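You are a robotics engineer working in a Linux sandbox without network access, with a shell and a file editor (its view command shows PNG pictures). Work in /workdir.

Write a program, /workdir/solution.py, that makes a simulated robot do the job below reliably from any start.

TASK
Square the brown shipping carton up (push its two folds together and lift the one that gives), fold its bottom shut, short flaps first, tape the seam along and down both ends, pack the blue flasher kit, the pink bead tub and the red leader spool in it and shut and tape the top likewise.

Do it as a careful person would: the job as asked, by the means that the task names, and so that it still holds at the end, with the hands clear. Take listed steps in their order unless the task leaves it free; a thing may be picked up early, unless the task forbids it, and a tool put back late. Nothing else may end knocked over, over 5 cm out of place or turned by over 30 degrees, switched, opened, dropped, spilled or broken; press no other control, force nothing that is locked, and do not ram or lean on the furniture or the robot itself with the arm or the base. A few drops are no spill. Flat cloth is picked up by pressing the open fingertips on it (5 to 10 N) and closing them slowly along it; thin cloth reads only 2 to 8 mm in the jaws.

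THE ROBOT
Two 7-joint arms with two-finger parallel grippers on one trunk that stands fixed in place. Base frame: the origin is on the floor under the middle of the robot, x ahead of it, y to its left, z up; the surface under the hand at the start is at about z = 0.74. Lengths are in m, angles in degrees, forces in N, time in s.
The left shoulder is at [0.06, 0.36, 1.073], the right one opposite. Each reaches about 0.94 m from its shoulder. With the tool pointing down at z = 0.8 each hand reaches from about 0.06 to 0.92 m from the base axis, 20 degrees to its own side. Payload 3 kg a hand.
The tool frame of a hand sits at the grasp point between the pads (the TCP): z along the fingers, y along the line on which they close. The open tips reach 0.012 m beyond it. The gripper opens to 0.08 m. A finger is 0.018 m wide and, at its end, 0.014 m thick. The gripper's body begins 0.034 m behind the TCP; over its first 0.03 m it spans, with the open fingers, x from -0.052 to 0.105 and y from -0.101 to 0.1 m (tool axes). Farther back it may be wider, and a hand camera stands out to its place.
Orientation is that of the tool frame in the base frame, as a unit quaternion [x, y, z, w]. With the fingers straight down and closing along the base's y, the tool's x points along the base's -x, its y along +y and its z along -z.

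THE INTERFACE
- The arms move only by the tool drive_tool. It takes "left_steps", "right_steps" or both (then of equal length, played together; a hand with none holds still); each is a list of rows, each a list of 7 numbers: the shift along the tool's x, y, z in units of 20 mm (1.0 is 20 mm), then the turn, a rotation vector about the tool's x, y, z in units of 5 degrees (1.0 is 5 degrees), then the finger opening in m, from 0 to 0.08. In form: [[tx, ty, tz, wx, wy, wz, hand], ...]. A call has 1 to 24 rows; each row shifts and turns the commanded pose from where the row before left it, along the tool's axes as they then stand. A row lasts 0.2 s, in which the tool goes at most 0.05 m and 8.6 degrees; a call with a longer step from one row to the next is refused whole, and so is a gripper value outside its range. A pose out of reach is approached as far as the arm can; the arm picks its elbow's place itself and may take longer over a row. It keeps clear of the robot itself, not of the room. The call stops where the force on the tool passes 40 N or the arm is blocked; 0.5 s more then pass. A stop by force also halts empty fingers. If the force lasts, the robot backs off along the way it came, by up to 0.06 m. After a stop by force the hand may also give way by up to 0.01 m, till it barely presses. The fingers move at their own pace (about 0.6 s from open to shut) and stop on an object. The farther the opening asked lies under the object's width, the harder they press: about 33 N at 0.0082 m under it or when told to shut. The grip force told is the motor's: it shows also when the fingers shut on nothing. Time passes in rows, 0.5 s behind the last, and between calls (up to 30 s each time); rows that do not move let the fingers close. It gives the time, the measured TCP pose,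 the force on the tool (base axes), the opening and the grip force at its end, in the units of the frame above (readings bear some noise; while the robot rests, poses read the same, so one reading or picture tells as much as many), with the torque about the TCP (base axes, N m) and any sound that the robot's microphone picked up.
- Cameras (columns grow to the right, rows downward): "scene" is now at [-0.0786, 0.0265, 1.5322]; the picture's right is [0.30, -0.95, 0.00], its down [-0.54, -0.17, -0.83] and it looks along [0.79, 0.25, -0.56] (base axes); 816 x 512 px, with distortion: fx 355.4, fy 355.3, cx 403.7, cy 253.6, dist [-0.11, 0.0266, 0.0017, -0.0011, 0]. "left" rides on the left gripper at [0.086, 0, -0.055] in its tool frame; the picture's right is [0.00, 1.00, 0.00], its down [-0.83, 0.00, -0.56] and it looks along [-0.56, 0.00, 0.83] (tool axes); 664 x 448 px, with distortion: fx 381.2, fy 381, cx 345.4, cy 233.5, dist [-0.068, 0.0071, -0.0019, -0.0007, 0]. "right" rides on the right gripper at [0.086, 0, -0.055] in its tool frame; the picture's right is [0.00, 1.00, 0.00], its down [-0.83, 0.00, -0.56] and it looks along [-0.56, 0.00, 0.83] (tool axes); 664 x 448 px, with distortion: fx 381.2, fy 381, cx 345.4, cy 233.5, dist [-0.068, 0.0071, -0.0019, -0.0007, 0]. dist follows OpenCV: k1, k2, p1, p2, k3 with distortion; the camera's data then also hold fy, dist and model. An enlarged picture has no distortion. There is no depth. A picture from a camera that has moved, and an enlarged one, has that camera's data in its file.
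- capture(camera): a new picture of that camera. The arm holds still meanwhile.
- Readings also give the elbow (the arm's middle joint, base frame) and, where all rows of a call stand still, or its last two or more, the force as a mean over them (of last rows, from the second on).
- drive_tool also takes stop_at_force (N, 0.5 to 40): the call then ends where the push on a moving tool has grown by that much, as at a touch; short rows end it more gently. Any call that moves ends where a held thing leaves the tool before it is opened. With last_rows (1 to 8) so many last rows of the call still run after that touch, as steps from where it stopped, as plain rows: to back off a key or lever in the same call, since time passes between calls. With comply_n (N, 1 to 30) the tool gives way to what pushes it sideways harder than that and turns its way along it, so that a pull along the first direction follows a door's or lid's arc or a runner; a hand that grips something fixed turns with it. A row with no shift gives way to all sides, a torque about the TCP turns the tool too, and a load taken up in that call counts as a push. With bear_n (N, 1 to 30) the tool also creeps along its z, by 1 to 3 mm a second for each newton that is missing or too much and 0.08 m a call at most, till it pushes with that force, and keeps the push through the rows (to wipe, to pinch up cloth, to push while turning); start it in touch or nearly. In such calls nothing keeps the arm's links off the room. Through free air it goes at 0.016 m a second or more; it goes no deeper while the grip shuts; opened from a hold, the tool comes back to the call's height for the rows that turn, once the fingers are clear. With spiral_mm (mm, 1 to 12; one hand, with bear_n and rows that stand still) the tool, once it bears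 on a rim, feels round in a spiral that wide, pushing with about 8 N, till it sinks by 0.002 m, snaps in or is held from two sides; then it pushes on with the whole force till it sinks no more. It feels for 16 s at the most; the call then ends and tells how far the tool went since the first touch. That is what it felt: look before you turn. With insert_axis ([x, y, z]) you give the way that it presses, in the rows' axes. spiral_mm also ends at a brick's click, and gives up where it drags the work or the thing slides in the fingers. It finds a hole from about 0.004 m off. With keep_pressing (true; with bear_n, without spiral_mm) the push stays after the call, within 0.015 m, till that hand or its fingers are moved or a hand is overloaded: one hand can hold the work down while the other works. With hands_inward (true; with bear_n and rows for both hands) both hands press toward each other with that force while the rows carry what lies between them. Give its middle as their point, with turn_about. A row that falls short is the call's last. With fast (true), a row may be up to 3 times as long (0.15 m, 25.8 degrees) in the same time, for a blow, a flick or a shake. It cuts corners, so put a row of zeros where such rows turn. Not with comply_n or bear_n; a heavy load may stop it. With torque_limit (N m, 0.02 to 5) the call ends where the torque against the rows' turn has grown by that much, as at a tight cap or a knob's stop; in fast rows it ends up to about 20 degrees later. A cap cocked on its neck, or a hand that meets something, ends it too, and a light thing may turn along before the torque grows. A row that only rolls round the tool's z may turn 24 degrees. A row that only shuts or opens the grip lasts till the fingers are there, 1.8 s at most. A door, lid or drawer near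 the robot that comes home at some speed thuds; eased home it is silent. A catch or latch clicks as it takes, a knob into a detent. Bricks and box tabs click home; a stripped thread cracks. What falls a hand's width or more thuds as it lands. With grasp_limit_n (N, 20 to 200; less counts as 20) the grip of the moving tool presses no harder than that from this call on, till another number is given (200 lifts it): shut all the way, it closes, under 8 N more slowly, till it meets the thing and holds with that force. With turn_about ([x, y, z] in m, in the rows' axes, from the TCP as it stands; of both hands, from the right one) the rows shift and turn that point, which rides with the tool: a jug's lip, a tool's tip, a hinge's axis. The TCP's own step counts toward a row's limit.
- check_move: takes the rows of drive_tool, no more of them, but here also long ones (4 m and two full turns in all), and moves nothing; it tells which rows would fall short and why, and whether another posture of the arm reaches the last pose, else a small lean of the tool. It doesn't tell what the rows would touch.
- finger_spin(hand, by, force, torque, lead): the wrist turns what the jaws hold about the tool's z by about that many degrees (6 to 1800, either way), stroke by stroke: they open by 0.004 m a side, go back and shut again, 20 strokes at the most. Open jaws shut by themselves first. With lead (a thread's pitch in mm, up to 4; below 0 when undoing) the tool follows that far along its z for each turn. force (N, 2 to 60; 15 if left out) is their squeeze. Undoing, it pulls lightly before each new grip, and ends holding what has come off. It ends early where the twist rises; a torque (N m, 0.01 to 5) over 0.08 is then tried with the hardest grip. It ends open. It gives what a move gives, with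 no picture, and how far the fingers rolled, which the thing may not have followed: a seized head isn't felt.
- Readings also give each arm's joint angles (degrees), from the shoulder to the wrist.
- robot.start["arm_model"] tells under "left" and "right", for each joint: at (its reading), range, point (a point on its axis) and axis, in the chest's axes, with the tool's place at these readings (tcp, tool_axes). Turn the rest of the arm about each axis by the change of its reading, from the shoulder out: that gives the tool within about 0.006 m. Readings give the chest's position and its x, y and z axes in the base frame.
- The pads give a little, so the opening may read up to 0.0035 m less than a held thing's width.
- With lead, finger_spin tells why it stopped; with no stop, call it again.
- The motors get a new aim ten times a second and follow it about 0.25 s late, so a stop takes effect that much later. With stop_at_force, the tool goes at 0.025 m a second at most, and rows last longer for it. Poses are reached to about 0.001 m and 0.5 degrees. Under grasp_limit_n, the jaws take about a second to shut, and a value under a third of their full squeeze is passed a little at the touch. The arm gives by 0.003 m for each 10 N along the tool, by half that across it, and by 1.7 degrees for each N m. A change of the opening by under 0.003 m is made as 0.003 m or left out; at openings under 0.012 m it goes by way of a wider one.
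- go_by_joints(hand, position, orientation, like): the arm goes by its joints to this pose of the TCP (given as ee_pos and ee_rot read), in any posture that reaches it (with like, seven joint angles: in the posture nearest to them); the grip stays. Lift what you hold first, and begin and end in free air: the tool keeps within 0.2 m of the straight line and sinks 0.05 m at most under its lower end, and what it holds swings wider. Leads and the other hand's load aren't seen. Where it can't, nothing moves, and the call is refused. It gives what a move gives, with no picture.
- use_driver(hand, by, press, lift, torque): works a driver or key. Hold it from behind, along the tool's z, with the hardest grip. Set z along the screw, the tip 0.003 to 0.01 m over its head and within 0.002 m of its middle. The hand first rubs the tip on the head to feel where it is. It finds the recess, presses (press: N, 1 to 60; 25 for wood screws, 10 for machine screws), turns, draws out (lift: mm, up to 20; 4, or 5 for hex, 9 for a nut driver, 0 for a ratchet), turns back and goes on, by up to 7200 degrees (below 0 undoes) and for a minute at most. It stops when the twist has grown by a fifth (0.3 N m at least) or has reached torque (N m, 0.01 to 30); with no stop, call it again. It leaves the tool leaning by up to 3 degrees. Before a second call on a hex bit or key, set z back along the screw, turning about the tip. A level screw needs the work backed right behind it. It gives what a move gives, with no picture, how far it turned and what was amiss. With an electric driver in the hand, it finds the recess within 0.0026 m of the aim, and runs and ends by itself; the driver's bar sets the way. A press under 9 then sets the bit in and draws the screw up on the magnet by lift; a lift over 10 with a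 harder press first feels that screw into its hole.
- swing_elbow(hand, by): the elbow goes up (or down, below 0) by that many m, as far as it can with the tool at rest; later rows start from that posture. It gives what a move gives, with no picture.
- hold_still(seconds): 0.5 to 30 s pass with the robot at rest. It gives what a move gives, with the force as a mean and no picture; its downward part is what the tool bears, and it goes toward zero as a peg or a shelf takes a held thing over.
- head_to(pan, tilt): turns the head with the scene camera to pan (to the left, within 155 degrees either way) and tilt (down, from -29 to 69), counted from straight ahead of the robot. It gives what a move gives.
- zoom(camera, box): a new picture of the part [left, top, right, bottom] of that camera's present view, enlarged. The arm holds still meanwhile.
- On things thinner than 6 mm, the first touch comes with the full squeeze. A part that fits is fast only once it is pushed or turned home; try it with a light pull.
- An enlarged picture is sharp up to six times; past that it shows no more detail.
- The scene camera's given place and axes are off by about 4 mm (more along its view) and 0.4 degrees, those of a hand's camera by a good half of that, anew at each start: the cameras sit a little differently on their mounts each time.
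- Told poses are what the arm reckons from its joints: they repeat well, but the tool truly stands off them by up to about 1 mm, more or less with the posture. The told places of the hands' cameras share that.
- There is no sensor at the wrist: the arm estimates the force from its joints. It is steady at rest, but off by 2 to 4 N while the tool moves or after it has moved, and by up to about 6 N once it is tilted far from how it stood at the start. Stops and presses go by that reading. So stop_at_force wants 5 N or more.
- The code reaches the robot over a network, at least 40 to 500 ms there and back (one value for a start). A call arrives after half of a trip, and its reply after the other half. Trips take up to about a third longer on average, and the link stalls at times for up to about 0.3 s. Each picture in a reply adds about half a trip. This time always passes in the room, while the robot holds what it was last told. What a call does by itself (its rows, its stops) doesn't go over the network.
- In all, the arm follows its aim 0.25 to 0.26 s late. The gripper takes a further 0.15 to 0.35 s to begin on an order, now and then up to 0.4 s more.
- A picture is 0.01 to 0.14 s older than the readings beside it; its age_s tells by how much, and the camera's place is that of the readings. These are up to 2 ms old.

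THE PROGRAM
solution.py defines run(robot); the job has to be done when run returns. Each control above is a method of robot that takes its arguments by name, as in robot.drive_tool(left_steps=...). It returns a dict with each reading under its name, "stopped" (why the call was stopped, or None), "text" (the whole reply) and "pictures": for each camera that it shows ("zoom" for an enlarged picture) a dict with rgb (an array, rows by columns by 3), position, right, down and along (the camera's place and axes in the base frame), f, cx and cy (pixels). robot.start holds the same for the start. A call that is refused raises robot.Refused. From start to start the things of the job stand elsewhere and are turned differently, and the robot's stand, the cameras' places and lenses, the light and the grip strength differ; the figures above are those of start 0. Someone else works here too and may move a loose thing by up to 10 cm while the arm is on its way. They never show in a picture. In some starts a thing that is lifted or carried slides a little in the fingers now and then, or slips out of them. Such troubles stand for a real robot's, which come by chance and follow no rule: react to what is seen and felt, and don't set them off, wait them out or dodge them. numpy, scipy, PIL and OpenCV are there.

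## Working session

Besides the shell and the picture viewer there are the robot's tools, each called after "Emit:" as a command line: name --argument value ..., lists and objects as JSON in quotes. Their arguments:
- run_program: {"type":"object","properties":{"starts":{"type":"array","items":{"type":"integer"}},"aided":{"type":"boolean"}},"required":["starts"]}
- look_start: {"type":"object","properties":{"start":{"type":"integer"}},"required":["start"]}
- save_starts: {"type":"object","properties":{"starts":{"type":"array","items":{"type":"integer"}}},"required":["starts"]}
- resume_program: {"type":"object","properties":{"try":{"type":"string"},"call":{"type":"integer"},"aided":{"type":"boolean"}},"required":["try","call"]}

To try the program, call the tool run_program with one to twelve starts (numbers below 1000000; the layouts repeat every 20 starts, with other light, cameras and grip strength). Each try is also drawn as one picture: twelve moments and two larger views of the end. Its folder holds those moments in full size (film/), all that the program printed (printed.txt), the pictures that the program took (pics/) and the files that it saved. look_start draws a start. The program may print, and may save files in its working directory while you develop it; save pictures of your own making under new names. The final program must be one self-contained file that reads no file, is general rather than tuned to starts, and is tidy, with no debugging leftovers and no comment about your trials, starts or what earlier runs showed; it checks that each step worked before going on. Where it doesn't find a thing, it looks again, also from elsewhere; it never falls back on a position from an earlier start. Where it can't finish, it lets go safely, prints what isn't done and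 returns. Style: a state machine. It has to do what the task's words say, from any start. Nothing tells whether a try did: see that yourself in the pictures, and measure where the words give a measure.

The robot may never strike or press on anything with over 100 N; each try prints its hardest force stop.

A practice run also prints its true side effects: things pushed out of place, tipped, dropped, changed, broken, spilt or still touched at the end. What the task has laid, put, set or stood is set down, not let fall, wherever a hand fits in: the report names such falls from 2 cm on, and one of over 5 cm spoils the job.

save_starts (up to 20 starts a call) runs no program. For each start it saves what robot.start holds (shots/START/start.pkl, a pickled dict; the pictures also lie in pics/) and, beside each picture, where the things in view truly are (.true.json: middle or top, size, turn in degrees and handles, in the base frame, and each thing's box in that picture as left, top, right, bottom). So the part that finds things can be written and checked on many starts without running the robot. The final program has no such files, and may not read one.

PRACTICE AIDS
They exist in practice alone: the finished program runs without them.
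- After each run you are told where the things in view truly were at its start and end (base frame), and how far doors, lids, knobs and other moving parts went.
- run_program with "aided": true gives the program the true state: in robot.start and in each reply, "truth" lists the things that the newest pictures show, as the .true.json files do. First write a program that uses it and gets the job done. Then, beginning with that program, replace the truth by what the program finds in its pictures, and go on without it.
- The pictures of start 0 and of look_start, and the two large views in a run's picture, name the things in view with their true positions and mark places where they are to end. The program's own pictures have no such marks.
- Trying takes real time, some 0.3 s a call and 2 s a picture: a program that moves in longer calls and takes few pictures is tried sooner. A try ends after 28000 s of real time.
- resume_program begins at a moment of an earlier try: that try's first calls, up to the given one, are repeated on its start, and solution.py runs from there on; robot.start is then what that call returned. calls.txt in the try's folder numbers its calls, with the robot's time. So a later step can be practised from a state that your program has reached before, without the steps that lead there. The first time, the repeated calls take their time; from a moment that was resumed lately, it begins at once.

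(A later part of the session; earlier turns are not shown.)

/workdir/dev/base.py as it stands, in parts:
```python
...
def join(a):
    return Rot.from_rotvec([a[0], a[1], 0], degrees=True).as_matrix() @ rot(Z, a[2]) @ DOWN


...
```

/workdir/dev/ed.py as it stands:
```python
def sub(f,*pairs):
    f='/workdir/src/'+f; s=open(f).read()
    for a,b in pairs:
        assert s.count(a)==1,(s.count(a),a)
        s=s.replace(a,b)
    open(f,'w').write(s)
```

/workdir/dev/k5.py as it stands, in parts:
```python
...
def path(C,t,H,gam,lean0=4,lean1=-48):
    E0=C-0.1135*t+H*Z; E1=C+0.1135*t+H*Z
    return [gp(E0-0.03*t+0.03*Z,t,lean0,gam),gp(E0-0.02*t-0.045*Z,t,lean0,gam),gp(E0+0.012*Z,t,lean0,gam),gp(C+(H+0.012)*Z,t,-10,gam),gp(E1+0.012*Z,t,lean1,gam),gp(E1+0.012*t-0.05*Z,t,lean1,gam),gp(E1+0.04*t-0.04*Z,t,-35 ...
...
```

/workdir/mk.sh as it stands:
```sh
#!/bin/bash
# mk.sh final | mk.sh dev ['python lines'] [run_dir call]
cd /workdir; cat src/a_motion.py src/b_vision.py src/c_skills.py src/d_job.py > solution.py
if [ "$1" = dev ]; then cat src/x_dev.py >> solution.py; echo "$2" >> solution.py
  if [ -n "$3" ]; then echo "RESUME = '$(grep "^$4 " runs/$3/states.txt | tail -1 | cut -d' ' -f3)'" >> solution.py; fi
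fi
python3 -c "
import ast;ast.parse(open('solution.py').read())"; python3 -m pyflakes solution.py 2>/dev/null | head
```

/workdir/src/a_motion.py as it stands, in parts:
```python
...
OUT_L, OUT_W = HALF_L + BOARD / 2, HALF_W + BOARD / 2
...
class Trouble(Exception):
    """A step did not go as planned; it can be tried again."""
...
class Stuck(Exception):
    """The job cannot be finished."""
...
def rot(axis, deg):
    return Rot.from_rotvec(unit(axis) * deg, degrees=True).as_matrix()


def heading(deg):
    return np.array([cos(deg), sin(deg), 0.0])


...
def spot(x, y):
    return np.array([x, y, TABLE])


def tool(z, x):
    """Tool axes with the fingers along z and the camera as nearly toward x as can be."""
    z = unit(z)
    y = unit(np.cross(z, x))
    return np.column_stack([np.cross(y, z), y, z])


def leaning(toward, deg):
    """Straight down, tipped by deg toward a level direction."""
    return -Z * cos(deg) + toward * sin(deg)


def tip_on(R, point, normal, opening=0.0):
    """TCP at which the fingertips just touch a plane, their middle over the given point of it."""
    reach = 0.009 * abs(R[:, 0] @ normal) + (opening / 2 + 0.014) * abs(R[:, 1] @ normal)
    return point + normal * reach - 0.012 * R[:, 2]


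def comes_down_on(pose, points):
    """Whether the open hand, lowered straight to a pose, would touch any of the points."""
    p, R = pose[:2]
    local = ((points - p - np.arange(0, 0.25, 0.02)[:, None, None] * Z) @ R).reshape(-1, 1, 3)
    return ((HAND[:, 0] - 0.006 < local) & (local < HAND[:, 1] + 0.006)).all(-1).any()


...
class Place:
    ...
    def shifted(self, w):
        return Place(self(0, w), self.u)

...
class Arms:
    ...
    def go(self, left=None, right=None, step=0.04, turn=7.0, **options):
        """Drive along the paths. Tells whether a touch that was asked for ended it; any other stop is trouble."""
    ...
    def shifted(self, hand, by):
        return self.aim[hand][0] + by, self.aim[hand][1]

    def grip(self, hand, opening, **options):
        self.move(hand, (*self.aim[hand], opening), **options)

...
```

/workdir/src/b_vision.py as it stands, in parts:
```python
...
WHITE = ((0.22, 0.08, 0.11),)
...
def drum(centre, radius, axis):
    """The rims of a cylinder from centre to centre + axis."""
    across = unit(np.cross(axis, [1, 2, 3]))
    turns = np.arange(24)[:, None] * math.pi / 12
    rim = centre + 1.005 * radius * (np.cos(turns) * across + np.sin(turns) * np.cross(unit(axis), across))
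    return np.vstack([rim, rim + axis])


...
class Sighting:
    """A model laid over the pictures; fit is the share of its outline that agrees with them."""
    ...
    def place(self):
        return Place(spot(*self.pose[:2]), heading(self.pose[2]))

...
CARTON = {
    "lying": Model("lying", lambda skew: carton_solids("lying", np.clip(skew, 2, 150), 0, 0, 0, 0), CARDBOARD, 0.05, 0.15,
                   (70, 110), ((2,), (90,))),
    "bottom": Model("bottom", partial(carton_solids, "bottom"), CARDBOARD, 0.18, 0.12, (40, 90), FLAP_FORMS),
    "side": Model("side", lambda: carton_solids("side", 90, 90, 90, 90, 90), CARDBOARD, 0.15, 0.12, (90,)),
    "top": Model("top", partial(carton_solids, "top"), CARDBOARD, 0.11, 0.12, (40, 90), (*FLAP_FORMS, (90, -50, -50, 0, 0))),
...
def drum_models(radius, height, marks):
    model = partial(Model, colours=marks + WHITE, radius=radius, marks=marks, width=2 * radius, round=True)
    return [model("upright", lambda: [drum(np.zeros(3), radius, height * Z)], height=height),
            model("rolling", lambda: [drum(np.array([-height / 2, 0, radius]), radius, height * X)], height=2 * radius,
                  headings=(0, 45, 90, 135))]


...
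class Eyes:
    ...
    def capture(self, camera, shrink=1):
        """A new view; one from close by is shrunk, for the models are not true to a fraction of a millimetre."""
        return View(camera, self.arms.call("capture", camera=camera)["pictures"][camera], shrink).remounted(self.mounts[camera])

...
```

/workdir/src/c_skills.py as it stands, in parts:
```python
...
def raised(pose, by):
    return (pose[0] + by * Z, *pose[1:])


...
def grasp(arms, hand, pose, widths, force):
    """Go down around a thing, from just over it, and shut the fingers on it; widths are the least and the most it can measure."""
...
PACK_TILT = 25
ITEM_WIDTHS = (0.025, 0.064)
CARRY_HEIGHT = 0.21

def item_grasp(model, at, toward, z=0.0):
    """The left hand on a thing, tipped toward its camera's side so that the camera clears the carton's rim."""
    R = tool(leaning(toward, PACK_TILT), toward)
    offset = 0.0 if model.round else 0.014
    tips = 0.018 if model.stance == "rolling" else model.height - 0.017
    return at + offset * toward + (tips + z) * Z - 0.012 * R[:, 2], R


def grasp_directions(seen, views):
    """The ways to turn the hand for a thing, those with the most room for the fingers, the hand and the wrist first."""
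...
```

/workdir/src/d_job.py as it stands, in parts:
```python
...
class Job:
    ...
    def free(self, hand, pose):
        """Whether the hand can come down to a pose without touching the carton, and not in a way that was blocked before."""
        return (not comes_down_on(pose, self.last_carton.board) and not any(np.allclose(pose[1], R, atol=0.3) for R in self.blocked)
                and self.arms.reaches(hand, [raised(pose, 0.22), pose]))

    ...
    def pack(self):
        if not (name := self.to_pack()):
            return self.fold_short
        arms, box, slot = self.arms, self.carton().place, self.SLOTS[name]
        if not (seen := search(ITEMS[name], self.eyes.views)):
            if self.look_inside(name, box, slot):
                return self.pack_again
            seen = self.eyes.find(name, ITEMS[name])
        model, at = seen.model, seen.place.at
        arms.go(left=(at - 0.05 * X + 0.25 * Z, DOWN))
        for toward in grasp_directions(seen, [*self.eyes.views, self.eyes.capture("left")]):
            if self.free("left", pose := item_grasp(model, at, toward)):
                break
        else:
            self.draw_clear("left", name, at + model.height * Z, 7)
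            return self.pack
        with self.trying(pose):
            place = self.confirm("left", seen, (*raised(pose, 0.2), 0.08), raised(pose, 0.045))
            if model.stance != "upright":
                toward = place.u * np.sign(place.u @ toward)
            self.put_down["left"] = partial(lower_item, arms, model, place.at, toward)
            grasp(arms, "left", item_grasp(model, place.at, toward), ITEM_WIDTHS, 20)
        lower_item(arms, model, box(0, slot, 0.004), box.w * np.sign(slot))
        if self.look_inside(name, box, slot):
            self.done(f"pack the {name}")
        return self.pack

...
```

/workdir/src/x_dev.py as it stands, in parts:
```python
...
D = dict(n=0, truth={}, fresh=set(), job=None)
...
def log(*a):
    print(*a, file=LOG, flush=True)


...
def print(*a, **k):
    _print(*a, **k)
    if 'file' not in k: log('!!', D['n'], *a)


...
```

```bash
cd /workdir; cat src/a_motion.py; cat src/x_dev.py; cat dev/mkstate.py
```

```text
"""Erect a shipping carton, tape its bottom, pack three things in it and tape its top."""
import copy
import itertools
import math
import re
from collections import Counter
from contextlib import contextmanager, suppress
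from dataclasses import dataclass, replace
from functools import partial

import cv2
import numpy as np
from scipy.spatial.transform import Rotation as Rot

X, Y, Z = np.eye(3)
HANDS = ("left", "right")
SIDE = {"left": 1, "right": -1}
SHOULDER = {"left": np.array([0.06, 0.36, 0.0]), "right": np.array([0.06, -0.36, 0.0])}
DOWN = np.diag([-1.0, 1.0, -1.0])
TABLE = 0.74
CLEAR = TABLE + 0.32  # a hand at this height is over everything on the table

# The open hand as boxes in its own axes, from corner to corner: fingers, palm, body, plug, camera, bracket, wrist.
HAND = np.array([[(-0.01, -0.06, -0.034), (0.01, 0.06, 0.012)], [(-0.02, -0.102, -0.06), (0.02, 0.102, -0.034)],
                 [(-0.032, -0.102, -0.11), (0.032, 0.102, -0.06)], [(-0.053, -0.02, -0.082), (-0.03, 0.02, -0.046)],
                 [(0.075, -0.021, -0.085), (0.111, 0.021, -0.051)], [(0.03, -0.015, -0.11), (0.09, 0.015, -0.085)],
                 [(-0.05, -0.05, -0.3), (0.05, 0.05, -0.11)]])

# The carton: half sizes to the middle of the board, and to its outside.
HALF_L, HALF_W, BOARD = 0.1117, 0.0767, 0.0035
INNER_L, INNER_W = 0.11, 0.075
OUT_L, OUT_W = HALF_L + BOARD / 2, HALF_W + BOARD / 2
WALL, FLAP = 0.103, 0.075
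HINGE = {"bottom": 0.1775, "top": 0.1048}  # height of the upper long flaps' creases, by the side that is up
SLOT = 0.003                               # a flap is this much narrower than its wall at each end
SHORT_DROP = 0.004                         # the short flaps' creases lie this much lower

# The tape gun, in its own frame (x to the nose, z along the roller).
GUN_HEIGHT = 0.029
GUN_GRIP = np.array([-0.04, -0.0175, 0.0])
GUN_ROLLER = np.array([0.1415, -0.0505, 0.0])
GUN_ROLL = np.array([0.036, 0.01, 0.0])
GUN_END = np.array([-0.129, -0.0165, 0.0])  # held here, the gun can swing under the palm
GUN_SWING = 0.284                           # from there to the nose
ROLLER_RADIUS = 0.012
TAPE_DOWN = 0.06                           # how far the tape goes down each end


class Trouble(Exception):
    """A step did not go as planned; it can be tried again."""


class Blocked(Trouble):
    """A hand came down on something."""


class Stuck(Exception):
    """The job cannot be finished."""


# ---------------------------------------------------------------- geometry

def sin(deg):
    return math.sin(math.radians(deg))


def cos(deg):
    return math.cos(math.radians(deg))


def unit(v):
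    return np.asarray(v, float) / np.linalg.norm(v)


def rot(axis, deg):
    return Rot.from_rotvec(unit(axis) * deg, degrees=True).as_matrix()


def heading(deg):
    return np.array([cos(deg), sin(deg), 0.0])


def azimuth(v):
    return math.degrees(math.atan2(v[1], v[0]))


def wrap(deg, period=360):
    return (deg + period / 2) % period - period / 2


def spot(x, y):
    return np.array([x, y, TABLE])


def tool(z, x):
    """Tool axes with the fingers along z and the camera as nearly toward x as can be."""
    z = unit(z)
    y = unit(np.cross(z, x))
    return np.column_stack([np.cross(y, z), y, z])


def leaning(toward, deg):
    """Straight down, tipped by deg toward a level direction."""
    return -Z * cos(deg) + toward * sin(deg)


def tip_on(R, point, normal, opening=0.0):
    """TCP at which the fingertips just touch a plane, their middle over the given point of it."""
    reach = 0.009 * abs(R[:, 0] @ normal) + (opening / 2 + 0.014) * abs(R[:, 1] @ normal)
    return point + normal * reach - 0.012 * R[:, 2]


def comes_down_on(pose, points):
    """Whether the open hand, lowered straight to a pose, would touch any of the points."""
    p, R = pose[:2]
    local = ((points - p - np.arange(0, 0.25, 0.02)[:, None, None] * Z) @ R).reshape(-1, 1, 3)
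    return ((HAND[:, 0] - 0.006 < local) & (local < HAND[:, 1] + 0.006)).all(-1).any()


def lean_and_roll(hand, p, R):
    """A tool pose as lean from the vertical and roll, the roll within the wrist's range."""
    axis = np.cross(-Z, R[:, 2])
    size = np.linalg.norm(axis)
    lean = axis * (math.degrees(math.atan2(size, -R[2, 2])) / size if size > 1e-9 else 0)
    roll = azimuth(Rot.from_rotvec(-lean, degrees=True).as_matrix() @ R @ -X)
    middle = azimuth(p - 0.2 * R[:, 2] - SHOULDER[hand]) - 45 * SIDE[hand]
    return np.array([lean[0], lean[1], middle + wrap(roll - middle)])


def from_lean_and_roll(a):
    return Rot.from_rotvec([a[0], a[1], 0], degrees=True).as_matrix() @ rot(Z, a[2]) @ DOWN


@dataclass
class Place:
    """Where a thing is: a point on the table and a level direction u; w is square to u, away from the robot."""
    at: np.ndarray
    u: np.ndarray

    @property
    def w(self):
        return np.cross(self.u, Z)

    def __call__(self, u=0.0, w=0.0, z=0.0):
        return self.at + u * self.u + w * self.w + z * Z

    def shifted(self, w):
        return Place(self(0, w), self.u)

    def near(self, other, distance, angle):
        return np.linalg.norm(self.at - other.at) < distance and self.u @ other.u > cos(angle)

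    def toward(self, end, share):
        """That share of the way to another place."""
        return Place(self.at + (end.at - self.at) * share, rot(Z, wrap(azimuth(end.u) - azimuth(self.u)) * share) @ self.u)


# ---------------------------------------------------------------- arms

class Arms:
    """Moves the hands through waypoints (position, axes[, opening]) and keeps the latest readings."""

    def __init__(self, robot):
        self.robot = robot
        self.reading = robot.start
        self.sounds = []
        self.opening = dict.fromkeys(HANDS, 0.08)
        self.aim = {h: self.pose(h) for h in HANDS}

    def call(self, name, **arguments):
        try:
            reply = getattr(self.robot, name)(**arguments)
        except self.robot.Refused as refusal:
            raise Trouble(f"{name} was refused: {refusal}") from None
        if "left_ee_pos" in reply:
            self.reading = reply
        for line in reply["text"].split("\n"):
            if line.startswith("heard:"):
                self.sounds += [s.strip() for s in line[6:].split(",")]
        return reply

    def pose(self, hand):
        return np.array(self.reading[hand + "_ee_pos"], float), Rot.from_quat(self.reading[hand + "_ee_rot"]).as_matrix()

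    def force(self, hand):
        return np.array(self.reading[hand + "_force"], float)

    def width(self, hand):
        return float(self.reading[hand + "_gripper_width"])

    def holds(self, hand):
        return self.opening[hand] == 0 and self.width(hand) > 0.012

    def wait(self, seconds):
        self.call("hold_still", seconds=seconds)

    def plan(self, paths, step, turn):
        """The hands' poses row by row; they pass their k-th waypoints together."""
        poses = {h: [(*self.aim[h], self.opening[h])] for h in paths}
        for k in range(max(map(len, paths.values()))):
            legs, count = {}, 1
            for h, path in paths.items():
                p0, R0, opening = poses[h][-1]
                p1, R1, opening = (*path[min(k, len(path) - 1)], opening)[:3]
                a0, a1 = lean_and_roll(h, p0, R0), lean_and_roll(h, p1, R1)
                way = Rot.from_matrix([from_lean_and_roll(a) for a in np.linspace(a0, a1, 9)])
                sweep = 8 * math.degrees((way[:-1].inv() * way[1:]).magnitude().max())
                count = max(count, math.ceil(np.linalg.norm(p1 - p0) / step), math.ceil(sweep / turn))
                legs[h] = np.r_[p0, a0], np.r_[p1, a1], opening
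            for h, (start, end, opening) in legs.items():
                poses[h] += [(v[:3], from_lean_and_roll(v[3:]), opening) for v in np.linspace(start, end, count + 1)[1:]]
        return {h: p[1:] for h, p in poses.items()}

    def rows(self, hand, poses):
        return [np.r_[R.T @ (q - p) / 0.02, Rot.from_matrix(R.T @ S).as_rotvec(degrees=True) / 5, opening].tolist()
                for (p, R, *_), (q, S, opening) in zip([self.aim[hand], *poses], poses)]

    def reaches(self, hand, path):
        rows = self.rows(hand, self.plan({hand: path}, 0.15, 30)[hand])
        return "fall short" not in self.call("check_move", **{hand + "_steps": rows[:24]})["text"]

    def go(self, left=None, right=None, step=0.04, turn=7.0, **options):
        """Drive along the paths. Tells whether a touch that was asked for ended it; any other stop is trouble."""
        paths = {h: p if isinstance(p, list) else [p] for h, p in zip(HANDS, (left, right)) if p is not None}
        poses = self.plan(paths, step, turn)
        while any(poses.values()):
            reply = self.call("drive_tool", **{h + "_steps": self.rows(h, p[:24]) for h, p in poses.items()}, **options)
            short = dict(re.findall(r"(left|right) hand out of reach.*?row (\d+)", reply["text"]))
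            count = min(map(int, short.values()), default=24)
            for h, p in poses.items():
                *self.aim[h], self.opening[h] = p[:count][-1]
                del p[:count]
            if reply["stopped"]:
                self.aim = {h: self.pose(h) for h in HANDS}
                if "as was asked" in reply["stopped"]:
                    return True
                raise Trouble(reply["stopped"])
            wanted = {h: self.aim[h] for h in short}
            self.aim.update({h: self.pose(h) for h in short})
            for h, (p, R) in wanted.items():
                if np.linalg.norm(p - self.aim[h][0]) > 0.008 or Rot.from_matrix(R.T @ self.aim[h][1]).magnitude() > 0.025:
                    raise Trouble(f"the {h} hand does not reach")
        return False

    def move(self, hand, path, **options):
        return self.go(**{hand: path}, **options)

    def both(self, pose, values, **options):
        """Both hands along pose(side, value), side being 1 for the left hand and -1 for the right."""
        return self.go(**{h: [pose(SIDE[h], v) for v in values] for h in HANDS}, **options)

    def shifted(self, hand, by):
        return self.aim[hand][0] + by, self.aim[hand][1]

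    def grip(self, hand, opening, **options):
        self.move(hand, (*self.aim[hand], opening), **options)

    def rise(self, hands=HANDS):
        """Lift the open hands over everything on the table, with the arms neither stretched out nor folded up."""
        def lifted(hand):
            p, R = self.aim[hand]
            wrist = (p - 0.2 * R[:, 2] - SHOULDER[hand]) * [1, 1, 0]
            return p + max(0, CLEAR - p[2]) * Z + np.clip(np.linalg.norm(wrist), 0.33, 0.7) * unit(wrist) - wrist, R, 0.08

        if any(self.aim[h][0][2] < CLEAR - 0.005 or self.opening[h] < 0.08 for h in hands):
            with suppress(Trouble):
                self.go(**{h: lifted(h) for h in hands})

    def raise_elbow(self, hand):
        """Swing the elbow as high as it goes, with the hand at rest."""
        for _ in range(10):
            before = self.reading[hand + "_elbow"]
            if reason := self.call("swing_elbow", hand=hand, by=0.2)["stopped"]:
                self.aim = {h: self.pose(h) for h in HANDS}
                raise Trouble(reason)
            if math.dist(before, self.reading[hand + "_elbow"]) < 0.004:
                break

    def go_by_joints(self, hand, p, R, like=None):
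        """Go to a pose in free air and arrive with joint angles like those given, or else with the elbow up."""
        if np.allclose(np.c_[p, R], np.column_stack(self.pose(hand)), atol=0.02):
            return
        bearing = -SIDE[hand] * azimuth(p - SHOULDER[hand])
        like = like or [bearing, -15, 0, 125, 0, 70, bearing + SIDE[hand] * lean_and_roll(hand, p, R)[2]]
        reply = self.call("go_by_joints", hand=hand, position=p.tolist(), orientation=Rot.from_matrix(R).as_quat().tolist(),
                          like=[float(v) for v in like])
        self.aim[hand] = self.pose(hand)
        if reply["stopped"]:
            self.aim = {h: self.pose(h) for h in HANDS}
            raise Trouble(reply["stopped"])




# ---------------------------------------------------------------- development only
import pickle, base64, traceback, time, sys
np.set_printoptions(precision=3, suppress=True, linewidth=220)
CN = 'brown shipping carton'
LOG = open('log.txt', 'w'); STATES = open('states.txt', 'w')
D = dict(n=0, truth={}, fresh=set(), job=None)
STATE_NAMES = 'survey make_room draw_out open_up square stand_up fold_short fold_long turn_for_tape tape lay_gun_aside turn_back check_tape lay_down set_upright spread pack pack_again return_gun'.split()
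STOP_AT = None; RESUME = None


def log(*a):
    print(*a, file=LOG, flush=True)


_print = print
def print(*a, **k):
    _print(*a, **k)
    if 'file' not in k: log('!!', D['n'], *a)


def brief(names=None):
    s = []
    for n in sorted(D['fresh']):
        t = D['truth'][n]
        if 'now' in t and abs(t['now']) > 2.5 and n[22:] not in ('back wall', 'right wall'): s.append(''.join(w[0] for w in n.split()[3:]) + '=%.0f' % t['now'])
        elif n == CN: s.append('C%s y%.0f t%.0f' % (t['centre'], t['yaw'], t['tilt']))
        elif n in (*ITEMS, 'red tape gun'): s.append('%s%s y%.0f t%.0f' % (n.split()[-1], t['centre'], t['yaw'], t['tilt']))
    return ' '.join(s)


_call = Arms.call
def call(self, name, **kw):
    k = len(self.sounds); D['n'] += 1
    r = _call(self, name, **kw)
    if r.get('truth'):
        D['fresh'] |= {t['name'] for t in r['truth']}; D['truth'].update({t['name']: t for t in r['truth']})
    if self.sounds[k:] or name in ('drive_tool', 'go_by_joints', 'swing_elbow') and any(f.name in ('tape_seam', 'lay_gun', 'right_gun') for f in traceback.extract_stack()):
        log('    ', D['n'], where(), ''.join(s[0] if s in ('rip', 'snap') else ' %s ' % s for s in self.sounds[k:]), self.force('right').round(0), 'g%.0f' % self.reading['right_grip_force'], np.round(self.reading['right_joint angles']).astype(int))
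    if name in ('drive_tool', 'go_by_joints', 'swing_elbow', 'hold_still'):
        for l in r['text'].split('\n'):
            if l.strip() and not re.match(r'(t|left_.*|right_.*|chest .*|head pan, tilt|heard): ', l) and 'out of reach' not in l and 'joints allow' not in l and not l.startswith(('stopped', 'truth', 'truly', 'stops so far')): log('!!', D['n'], where(), 'SAID', l[:200])
    if name != 'swing_elbow' and 'out of reach' in r['text'] or r.get('stopped') or 'fall short' in r['text']:
        log('  stop', D['n'], where(), (r.get('stopped') or '')[:110], [l[:150] for l in r['text'].split('\n') if 'out of reach' in l or 'fall short' in l], self.force('left').round(0), self.force('right').round(0), self.pose('left')[0], self.pose('right')[0])
    return r
Arms.call = call


def where():
    return '/'.join('%s:%d' % (f.name, f.lineno) for f in traceback.extract_stack() if f.name not in ('call', 'go', 'move', 'both', 'where', 'run', 'wrapped', 'roll') and f.filename == where.__code__.co_filename)


def show(s):
    return s and '%s %s %.2f' % (s.model.stance, (s.pose * np.r_[1000, 1000, np.ones(len(s.pose) - 2)]).round(0).astype(int), s.fit)


_search, _confirm_sight = search, sight
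def search(models, views):
    t = time.process_time(); D['inner'] = True; s = _search(models, views); D['inner'] = False
    log('  seen', D['n'], show(s), '%.0fs' % (time.process_time() - t)); return s
def sight(model, views, pose):
    s = _confirm_sight(model, views, pose)
    if not D.get('inner'): log('  close', D['n'], show(s), brief())
    return s
_inside = search_inside
def search_inside(models, views, box):
    r = _inside(models, views, box); log('  inside', D['n'], r and (r[0].stance, r[1], 'u %.3f w %.3f' % ((r[1] - box.at) @ box.u, (r[1] - box.at) @ box.w)), brief()); return r
_gaps = tape_gaps
def tape_gaps(*a):
    g = _gaps(*a); log('  gaps', np.array(g)); return g


def pack_state(job, name):
    pl = lambda p: p and (p.at.tolist(), p.u.tolist())
    return base64.b64encode(pickle.dumps(dict(state=name, mounts={c: m.tolist() for c, m in job.eyes.mounts.items()}, undone=job.undone, up=job.up, strips=job.strips,
        bench=D.get('bench'), gun=pl(job.gun), home=pl(job.gun_home), opening=job.arms.opening))).decode()


_bench = Bench.__init__
def bench_init(self, *a):
    D['bench'] = [float(v) for v in a]; log('  bench', np.array(a)); _bench(self, *a)
Bench.__init__ = bench_init


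def wrap_state(name):
    f = getattr(Job, name)
    def wrapped(self):
        if RESUME and name == 'survey':
            d = pickle.loads(base64.b64decode(RESUME)); pl = lambda p: p and Place(*map(np.array, p))
            self.eyes.mounts = {c: np.array(m) for c, m in d['mounts'].items()}; self.undone, self.up, self.strips = d['undone'], d['up'], d['strips']
            self.bench = Bench(*d['bench']); self.gun, self.gun_home = pl(d['gun']), pl(d['home']); self.eyes.middle = self.bench.work.at; self.arms.opening = d['opening']
            return getattr(self, d['state'])
        if D['fresh']: log('  true', brief()); D['fresh'] = set()
        log('--', name, self.up, 'call', D['n'], 't %.0f' % self.arms.reading['t'])
        _print(D['n'], name, pack_state(self, name), file=STATES, flush=True)
        if STOP_AT and STOP_AT == (name, self.up): return None
        return f(self)
    wrapped.__name__ = name
    setattr(Job, name, wrapped)
for _n in STATE_NAMES: wrap_state(_n)


class Proxy:
    def __init__(self, robot):
        self.r = robot; self.start = dict(robot.hold_still(seconds=0.5)); self.start['pictures'] = {}; D['n'] += 1
    def __getattr__(self, k): return getattr(self.r, k)


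def run(robot):
    Job(Proxy(robot) if RESUME else robot).run()
    log('  true', brief())



def film(*functions, radius=0.35):
    inner = Arms.call
    def filmed(self, name, **kw):
        try:
            return inner(self, name, **kw)
        finally:
            if name in ('drive_tool', 'go_by_joints') and any(f.name in functions for f in traceback.extract_stack()):
                D['job'].eyes.zoom(D['job'].eyes.middle + 0.1 * Z, radius); log('  film', D['n'], where(), brief()); D['fresh'] = set()
    Arms.call = filmed
_init = Job.__init__
def job_init(self, robot): D['job'] = self; _init(self, robot)
Job.__init__ = job_init
"""mkstate.py run call state up n_done [floor]: adds a job state to a final run's states.txt, from its first pictures."""
import sys,os; from rp import *
run,call,state,up,nd=sys.argv[1],int(sys.argv[2]),sys.argv[3],sys.argv[4],int(sys.argv[5])
d='/workdir/runs/'+run
def V(f):
    p=json.load(open(f[:-4]+'.json')); p['rgb']=cv2.imread(f)[:,:,::-1]; return View(f[:-4].split('_')[-1].replace('zoom','scene'),p)
if os.path.exists(d+'/states.txt'): s=states(run)[0][2]
else:
    early=[V(f) for f in glob.glob(d+'/pics/000_*.png')]; vs=[V(f) for f in list(pics(run).values())[1:4]]
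    seen=search([CARTON['lying']],vs); _,fit,err=refine(seen.model,early+vs,seen.pose,1.0); vs=[v.remounted(err[v.camera]) for v in vs]
    th=[search(m,vs) for m in ITEMS.values()]; g=search([GUN],vs).place
    s=dict(mounts={c:m.tolist() for c,m in err.items()},bench=[*map(float,table_corner(vs+early)),float(min(np.vstack(t.model.bodies(t.pose))[:,1].min() for t in th))],gun=(g.at.tolist(),g.u.tolist()),home=(g.at.tolist(),g.u.tolist()))
    print(fit,s['bench'],g)
U=["square the carton up", "fold the bottom shut", "tape the bottom", *(f"pack the {n}" for n in ITEMS),"fold the top shut", "tape the top", "put the tape gun back"]
s.update(state=state,undone=U[nd:],up=up,strips=0,floor=0.034 if nd>3 else 0.004,opening=dict(left=0.08,right=0.08))
print(call,state,base64.b64encode(pickle.dumps(s)).decode(),file=open(d+'/states.txt','a'))
```

```bash
cd /workdir; ls runs | tail -8; ls runs/097_start42; ls runs/097_start42/film; cat runs/097_start41/printed.txt
```

```text
095_start21
096_start21
097_start41
097_start42
097_start45
097_start46
097_start47
097_start49
calls.txt
film
film.png
pics
printed.txt
solution.py
00_0s.png
01_36s.png
02_72s.png
03_116s.png
04_173s.png
05_244s.png
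06_341s.png
07_479s.png
08_669s.png
09_789s.png
10_923s.png
11_1026s.png
tape: stopped in row 4 (right hand): the held thing left the tool; the commanded pose is now the measured one
pack: stopped in row 11 (left hand): the held thing left the tool; the commanded pose is now the measured one
Giving up: pack keeps failing
Giving up: the carton stands too near the tape gun's place
Not done: pack the red leader spool; fold the top shut; tape the top; put the tape gun back
```

View /workdir/runs/097_start41/film.png

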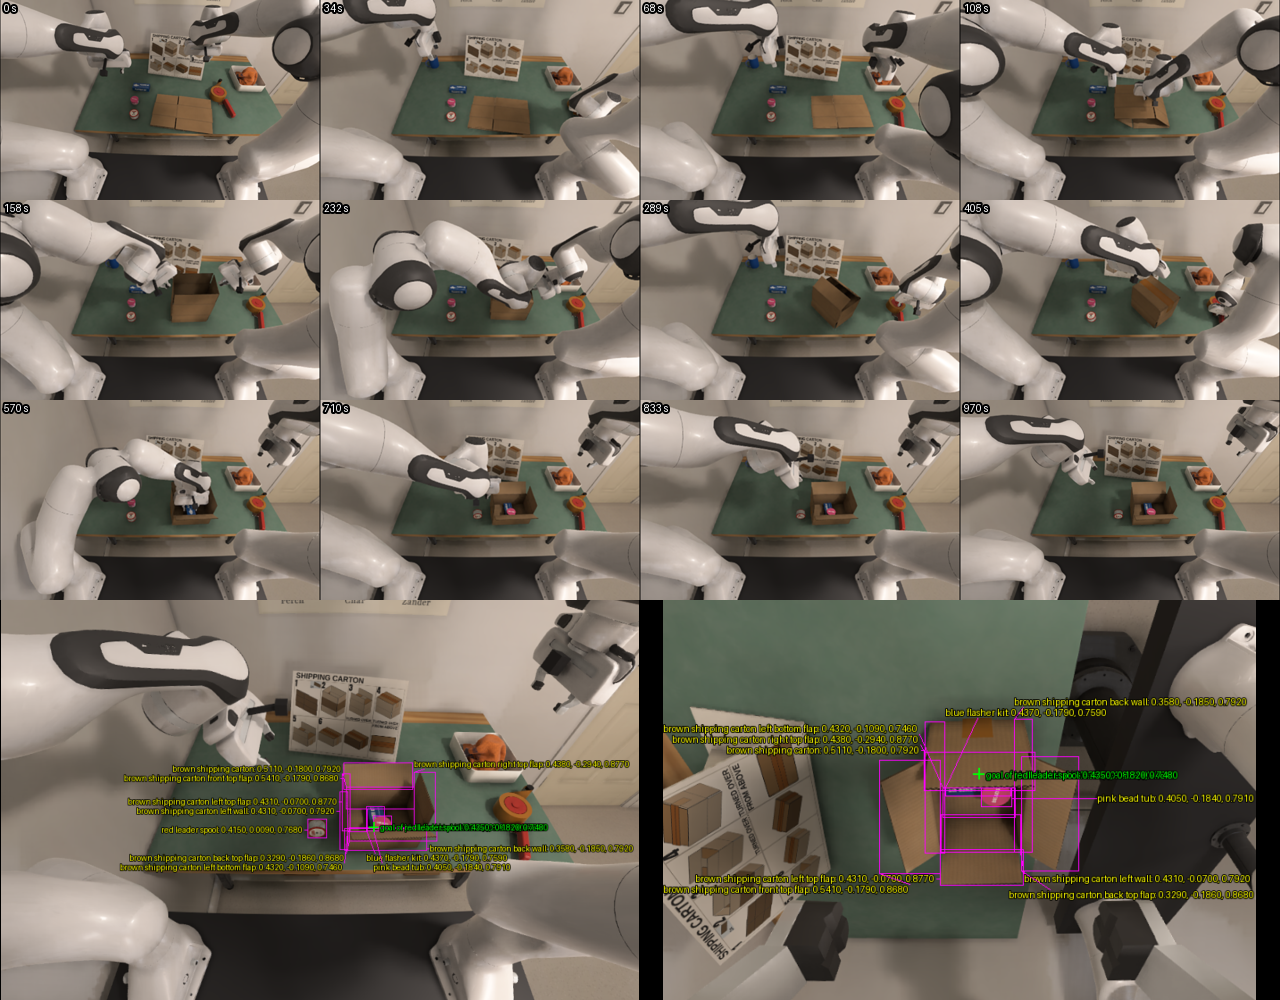

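```bash
cd /workdir; python3 -c "
import cv2,numpy as np
ims=[cv2.imread(f'runs/097_start{s}/film/'+sorted(__import__('os').listdir(f'runs/097_start{s}/film'))[-1]) for s in (42,45,46,47,49)]
print(ims[0].shape)
ims=[i[150:420,250:700] for i in ims]; ims.append(ims[0]*0)
cv2.imwrite('/tmp/a.png',np.vstack([np.hstack(ims[:3]),np.hstack(ims[3:])]))
"; ls runs/097_start42/pics | tail -12; sed -n 300,345p runs/097_start41/calls.txt | cut -c1-200
```

```text
(400, 640, 3)
494_left.json
494_left.png
495_right.json
495_right.png
496_zoom.json
496_zoom.png
498_right.json
498_right.png
501_right.json
501_right.png
513_right.json
513_right.png
300 624.8 s capture
301 626.0 s drive_tool
302 629.6 s go_by_joints
303 629.8 s capture
304 630.0 s capture
305 630.2 s zoom
306 636.1 s drive_tool
307 636.2 s capture
308 636.6 s check_move
309 638.0 s drive_tool
310 644.9 s drive_tool
311 645.1 s capture
312 646.1 s drive_tool
313 648.4 s drive_tool
314 650.4 s drive_tool
315 651.8 s hold_still
316 654.5 s drive_tool
317 655.3 s drive_tool
318 656.6 s hold_still
319 657.7 s drive_tool
320 659.0 s drive_tool
321 660.6 s drive_tool
322 663.2 s go_by_joints
323 664.2 s go_by_joints
324 664.4 s capture
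325 664.6 s capture
326 664.8 s zoom
327 671.1 s drive_tool
328 671.2 s capture
329 671.5 s check_move
330 675.8 s drive_tool
331 686.1 s drive_tool
332 687.1 s drive_tool
333 688.0 s drive_tool
334 688.9 s drive_tool
335 689.7 s drive_tool
336 690.6 s drive_tool
337 691.4 s drive_tool
338 692.3 s drive_tool
339 694.5 s drive_tool
340 696.0 s drive_tool
341 698.4 s drive_tool
342 702.9 s go_by_joints
343 703.1 s capture
344 703.6 s capture
345 703.8 s zoom
```

View /tmp/a.png

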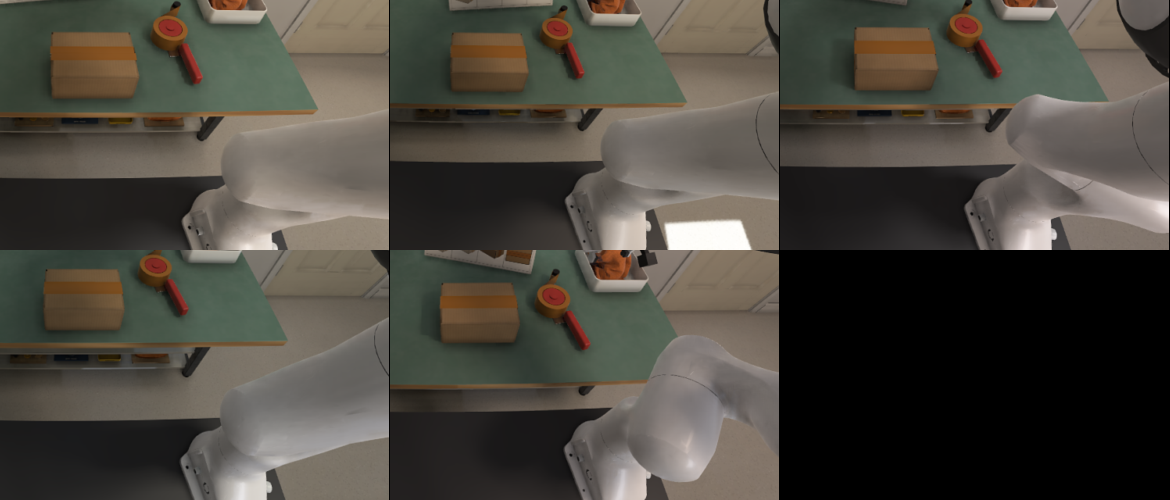

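```bash
cd /workdir/dev; cat rp.py | head -30; cat > /tmp/map.py <<'E'
import sys; sys.path.insert(0,'/workdir/dev')
from rp import *
box=Sighting(CARTON['top'],np.array([0.44,-0.18,90,90,-50,-50,0,0.]),1); B=box.board
for x in (0.36,0.44,0.52):
  print('x',x)
  for d in (0.028,0.035,0.045,0.06,0.08,0.1,0.12):
    row=[]
    for ax in range(0,180,15):   # axis heading; 0 = along wall
        at=spot(x,-0.18+OUT_L+d); ok=''
        for tilt in (25,0,-30,45):
            for s in (1,-1):
                tw=s*heading(ax+90); R=tool(leaning(tw,tilt),tw)
                if not ok and not comes_down_on((at+0.029*Z,R),B): ok='%d'%tilt
        row.append(ok or '.')
    print(d,' '.join('%4s'%r for r in row))
E
python3 /tmp/map.py
```

```text
"""Pictures of a run, by call number."""
import json,re,base64
from vt import *
def pics(run):
    d='/workdir/runs/'+run; fs=[f for f in sorted(glob.glob(d+'/pics/*.png'),key=lambda f:int(f.split('/')[-1].split('_')[0])) if not f.split('/')[-1].startswith('000')]
    calls=[int(l.split()[0]) for l in open(d+'/calls.txt') if re.search(r's (capture|zoom)',l)]
    assert len(fs)==len(calls),(len(fs),len(calls))
    return dict(zip(calls,fs))
def states(run):
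    return [(int(l.split()[0]),l.split()[1],pickle.loads(base64.b64decode(l.split()[2]))) for l in open('/workdir/runs/'+run+'/states.txt')]
def view(run,call,shrink=1,cache={}):
    if run not in cache: cache[run]=pics(run),states(run)
    P,S=cache[run]; f=P[call]; p=json.load(open(f[:-4]+'.json')); p['rgb']=cv2.imread(f)[:,:,::-1]
    cam=f[:-4].split('_')[-1].replace('zoom','scene'); v=View(cam,p,shrink)
    K=np.array([[p['f'],0,p['cx']],[0,p.get('fy',p['f']),p['cy']],[0,0,1]]); v.rgb=cv2.resize(cv2.undistort(np.ascontiguousarray(p['rgb']),K,np.array(p.get('dist',[0]*5),float)),tuple(v.size),interpolation=cv2.INTER_AREA)
    return v.remounted(np.array(S[-1][2]['mounts'][cam]))
def overlay(v,model,pose,size=None):
    im=v.rgb[:,:,::-1].copy()
    for b in model.bodies(pose):
        if v.local(b)[:,2].min()>0.02: cv2.polylines(im,[cv2.convexHull(v.project(b).astype(np.float32)).astype(int)],True,(255,255,0),1)
    e=edge_points(model,v,np.array(pose,float),4)
    if e:
        i,j,s,n,off,seen=e; c=np.vstack(model.bodies(pose)); at=v.project(c[i]+s[:,None]*(c[j]-c[i]))
        for a,o,k in zip(at,off,seen): cv2.circle(im,tuple(a.astype(int)),2,(0,255,0) if k and abs(o)<2.5 else (255,0,255),-1)
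    return cv2.resize(im,size or (664,448),interpolation=cv2.INTER_AREA)
def grid(ims,n,out='/tmp/a.png'):
    while len(ims)%n: ims.append(ims[0]*0)
    cv2.imwrite(out,np.vstack([np.hstack(ims[k:k+n]) for k in range(0,len(ims),n)]))

def closes(run):
x 0.36
0.028  -30  -30    .    .    .    .    .    .    .    .    .    .
0.035  -30  -30    .    .    .    .    .    .    .    .    .  -30
0.045  -30  -30  -30    .    .    .    .    .    .    .    .  -30
0.06    0  -30  -30  -30    .    .    .    .    .    .  -30  -30
0.08    0    0    0   25   45    .    .    .    .  -30   25   25
0.1   25   25   25   25   25   25    .    .   25   25   25   25
0.12   25   25   25   25   25   25   25   25   25   25   25   25
x 0.44
0.028  -30    .    .    .    .    .    .    .    .    .    .    .
0.035  -30  -30    .    .    .    .    .    .    .    .    .  -30
0.045  -30  -30    .    .    .    .    .    .    .    .    .  -30
0.06    0  -30  -30    .    .    .    .    .    .    .  -30  -30
0.08    0    0  -30   25    .    .    .    .    .   25  -30    0
0.1   25   25   25   25   25   45    .   45   25   25   25   25
0.12   25   25   25   25   25   25   25   25   25   25   25   25
x 0.52
0.028  -30    .    .    .    .    .    .    .    .    .    .  -30
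0.035  -30  -30    .    .    .    .    .    .    .    .    .  -30
0.045  -30  -30    .    .    .    .    .    .    .    .  -30  -30
0.06    0  -30  -30    .    .    .    .    .    .  -30  -30  -30
0.08    0   25   25  -30    .    .    .    .   45   25    0    0
0.1   25   25   25   25   25    .    .   25   25   25   25   25
0.12   25   25   25   25   25   25   25   25   25   25   25   25
```

```bash
cd /workdir/dev; cat ed.py; cat > /tmp/e.py <<'E'
import sys; sys.path.insert(0,'/workdir/dev')
from ed import sub
sub('b_vision.py',('''    model = partial(Model, colours=marks + WHITE, radius=radius, marks=marks, width=2 * radius, round=True)
    return [model("upright", lambda: [drum(np.zeros(3), radius, height * Z)], height=height),
            model("rolling", lambda: [drum(np.array([-height / 2, 0, radius]), radius, height * X)], height=2 * radius,
                  headings=(0, 45, 90, 135))]''','''    model = partial(Model, colours=marks + WHITE, radius=radius, marks=marks, round=True)
    return [model("upright", lambda: [drum(np.zeros(3), radius, height * Z)], height=height, width=2 * radius),
            model("rolling", lambda: [drum(np.array([0, -height / 2, radius]), radius, height * Y)], height=2 * radius, width=height,
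                  headings=(0, 45, 90, 135))]'''))
sub('c_skills.py',('''def item_grasp(model, at, toward, z=0.0):
    """The left hand on a thing, tipped toward its camera's side so that the camera clears the carton's rim."""
    R = tool(leaning(toward, PACK_TILT), toward)
    offset = 0.0 if model.round else 0.014
    tips = 0.018 if model.stance == "rolling" else model.height - 0.017
    return at + offset * toward + (tips + z) * Z - 0.012 * R[:, 2], R
''','''def item_grasp(model, at, toward, z=0.0, tilt=PACK_TILT):
    """The left hand on a thing, tipped toward its camera's side so that the camera clears the carton's rim."""
    R = tool(leaning(toward, tilt), toward)
    if model.stance == "rolling":
        return at + (model.radius + z) * Z - 0.004 * R[:, 2], R
    return at + (0.0 if model.round else 0.014) * toward + (model.height - 0.017 + z) * Z - 0.012 * R[:, 2], R
'''))
sub('d_job.py',('''        for toward in grasp_directions(seen, [*self.eyes.views, self.eyes.capture("left")]):
            if self.free("left", pose := item_grasp(model, at, toward)):
''','''        tilts = (PACK_TILT, 0, -30) if model.stance == "rolling" else (PACK_TILT,)  # a drum held by its ends may turn about them
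        for tilt, toward in itertools.product(tilts, grasp_directions(seen, [*self.eyes.views, self.eyes.capture("left")])):
            if self.free("left", pose := item_grasp(model, at, toward, tilt=tilt)):
'''),('''grasp(arms, "left", item_grasp(model, place.at, toward), ITEM_WIDTHS, 20)''','''grasp(arms, "left", item_grasp(model, place.at, toward, tilt=tilt), ITEM_WIDTHS, 20)'''))
E
python3 /tmp/e.py; python3 mkstate.py 097_start41 323 pack top 5; cd ..; ./mk.sh dev 'STOP_AT=("fold_short","top")' 097_start41 323; tail -3 solution.py | cut -c1-100
```

```text
def sub(f,*pairs):
    f='/workdir/src/'+f; s=open(f).read()
    for a,b in pairs:
        assert s.count(a)==1,(s.count(a),a)
        s=s.replace(a,b)
    open(f,'w').write(s)
0.9212389380530973 [0.29500000000000015, -0.8099999999999999, 0.09459251369369555] Place(at=array([ 0.5, -0.4,  0.7]), u=array([1. , 0.2, 0. ]))
Job.__init__ = job_init
STOP_AT=("fold_short","top")
RESUME = 'gASVSQIAAAAAAAB9lCiMBm1vdW50c5R9lCiMBGxlZnSUXZQoRz9dvg8CtR97R79ghHHMz/FXRz8ye9c6igTbR79r3Q
```

Emit:
resume_program --try "097_start41" --call 323 --aided true

```text
start 41: the program ran to its end; ended at 710 s after 24 calls; force stops 0; side effects: none; picture: runs/098_start41/film.png
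truly, at the start (base frame, m): brown shipping carton middle [0.445, -0.05, 0.742], turned -98.0 degrees; blue flasher kit middle [0.637, 0.155, 0.755], turned -96.0 degrees; brown shipping carton inside top [0.401, -0.044, 0.818], turned -98.0 degrees; pink bead tub middle [0.511, 0.186, 0.757], turned -106.0 degrees; red leader spool middle [0.403, 0.175, 0.756], turned -90.0 degrees; brown shipping carton back top flap middle [0.512, -0.211, 0.751], turned to 0.0 degrees (shut 90.0, open 0.0); red tape gun middle [0.54, -0.391, 0.769], turned 10.0 degrees; brown shipping carton front top flap middle [0.533, -0.063, 0.742], turned to 0.0 degrees (shut 90.0, open 0.0); carton leaflet middle [0.861, -0.102, 0.873], turned -100.0 degrees; brown shipping carton back wall middle [0.424, -0.199, 0.751], turned to 178.0 degrees (shut 90.0, open 0.0); brown shipping carton left top flap middle [0.534, -0.028, 0.748], turned to 0.0 degrees (shut 90.0, open 0.0); brown shipping carton left wall middle [0.45, -0.016, 0.748], turned to 2.0 degrees (shut 90.0, open 0.0); brown shipping carton back bottom flap middle [0.336, -0.186, 0.751], turned to 0.0 degrees (shut 90.0, open 0.0); brown shipping carton left bottom flap middle [0.366, -0.004, 0.748], turned to 0.0 degrees (shut 90.0, open 0.0); brown shipping carton front bottom flap middle [0.357, -0.038, 0.742], turned to 0.0 degrees (shut 90.0, open 0.0)
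truly, at the end (base frame, m): brown shipping carton middle [0.511, -0.18, 0.792], turned -88.0 degrees; blue flasher kit middle [0.437, -0.179, 0.759], turned 2.0 degrees; pink bead tub middle [0.405, -0.184, 0.791], turned -101.0 degrees; red leader spool middle [0.47, -0.179, 0.802], turned -178.0 degrees; brown shipping carton front top flap middle [0.541, -0.179, 0.868], turned to -49.9 degrees (shut 90.0, open 0.0); brown shipping carton left top flap middle [0.431, -0.07, 0.877], turned to -0.0 degrees (shut 90.0, open 0.0); brown shipping carton right top flap middle [0.438, -0.294, 0.877], turned to 0.0 degrees (shut 90.0, open 0.0); brown shipping carton back top flap middle [0.329, -0.186, 0.868], turned to -49.9 degrees (shut 90.0, open 0.0); brown shipping carton back wall middle [0.358, -0.185, 0.792], turned to 90.0 degrees (shut 90.0, open 0.0); brown shipping carton left wall middle [0.431, -0.07, 0.792], turned to 90.0 degrees (shut 90.0, open 0.0); brown shipping carton right wall middle [0.438, -0.294, 0.792], turned to 90.0 degrees (shut 90.0, open 0.0); brown shipping carton front bottom flap middle [0.473, -0.181, 0.742], turned to 90.1 degrees (shut 90.0, open 0.0); brown shipping carton left bottom flap middle [0.432, -0.109, 0.746], turned to 89.8 degrees (shut 90.0, open 0.0); brown shipping carton back bottom flap middle [0.396, -0.183, 0.742], turned to 90.1 degrees (shut 90.0, open 0.0); brown shipping carton right bottom flap middle [0.437, -0.256, 0.746], turned to 89.8 degrees (shut 90.0, open 0.0); red tape gun middle [0.445, -0.64, 0.769], turned -20.0 degrees
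truly, parts that move: brown shipping carton back top flap turns from 90 (shut) to 0 (open) degrees: 0 at the start, -88 to 2.4 on the way, -49.9 at the end; brown shipping carton front top flap turns from 90 (shut) to 0 (open) degrees: 0 at the start, -87.9 to 2.2 on the way, -49.9 at the end; brown shipping carton back wall turns from 90 (shut) to 0 (open) degrees: 178 at the start, 45 to 178 on the way, 90 at the end; brown shipping carton left top flap turns from 90 (shut) to 0 (open) degrees: 0 at the start, 0 to 0 on the way, -0 at the end; brown shipping carton left wall turns from 90 (shut) to 0 (open) degrees: 2 at the start, 2 to 135 on the way, 90 at the end; brown shipping carton back bottom flap turns from 90 (shut) to 0 (open) degrees: 0 at the start, 0 to 90.3 on the way, 90.1 at the end; brown shipping carton left bottom flap turns from 90 (shut) to 0 (open) degrees: 0 at the start, 0 to 107.5 on the way, 89.8 at the end; brown shipping carton front bottom flap turns from 90 (shut) to 0 (open) degrees: 0 at the start, 0 to 90.3 on the way, 90.1 at the end
Not done: fold the top shut; tape the top; put the tape gun back
```

```bash
cd /workdir; cat > /tmp/h.py <<'E'
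CASES = [(0.44, 0.036, 0, 0), (0.42, 0.125, 90, 0.08), (0.38, 0.11, 135, 0.08), (0.50, 0.09, 30, 0.09), (0.36, 0.09, 150, 0.09), (0.46, 0.115, 60, 0.085)]
_lower = lower_item
def lower_item(arms, model, at, toward, lift=CARRY_HEIGHT):
    job = D['job']
    if not CASES or model.stance != 'rolling': return _lower(arms, model, at, toward, lift)
    x, d, ax, push = case = CASES.pop(0); log('CASE', case)
    box = job.last_carton.place; to = box(OUT_L + d, x - box.at[0]); axis = rot(Z, ax) @ box.w
    arms.go(left=arms.shifted('left', 0.2 * Z))
    for tilt, s in itertools.product((25, 0, -30), (1, -1)):
        tw = s * np.cross(Z, axis); pose = item_grasp(model, to, tw, tilt=tilt)
        if job.free('left', pose): break
    else: raise Stuck('case not free')
    arms.go(left=raised(pose, 0.22)); arms.go(left=raised(pose, 0.02)); arms.go(left=raised(pose, -0.002), step=0.002, stop_at_force=7)
    arms.grip('left', 0.055); arms.go(left=raised(pose, 0.22))
    if push:
        R = tool(leaning(-axis, 32), axis * (1 if ax < 100 else 1)); p = tip_on(R, to + 0.02 * axis + 0.026 * Z, axis)
        arms.go(left=(p + 0.22 * Z, R, 0.0)); arms.go(left=(p, R), step=0.02); arms.go(left=(p - (push + 0.004) * axis, R), step=0.006)
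        arms.go(left=[(p - (push - 0.02) * axis, R), (p - (push - 0.02) * axis + 0.22 * Z, R)])
    job.visits.clear()
    raise Trouble('case set')
STOP_AT=("fold_short","top")
E
./mk.sh dev "$(cat /tmp/h.py)" 097_start41 323
```

```text
(no output)
```

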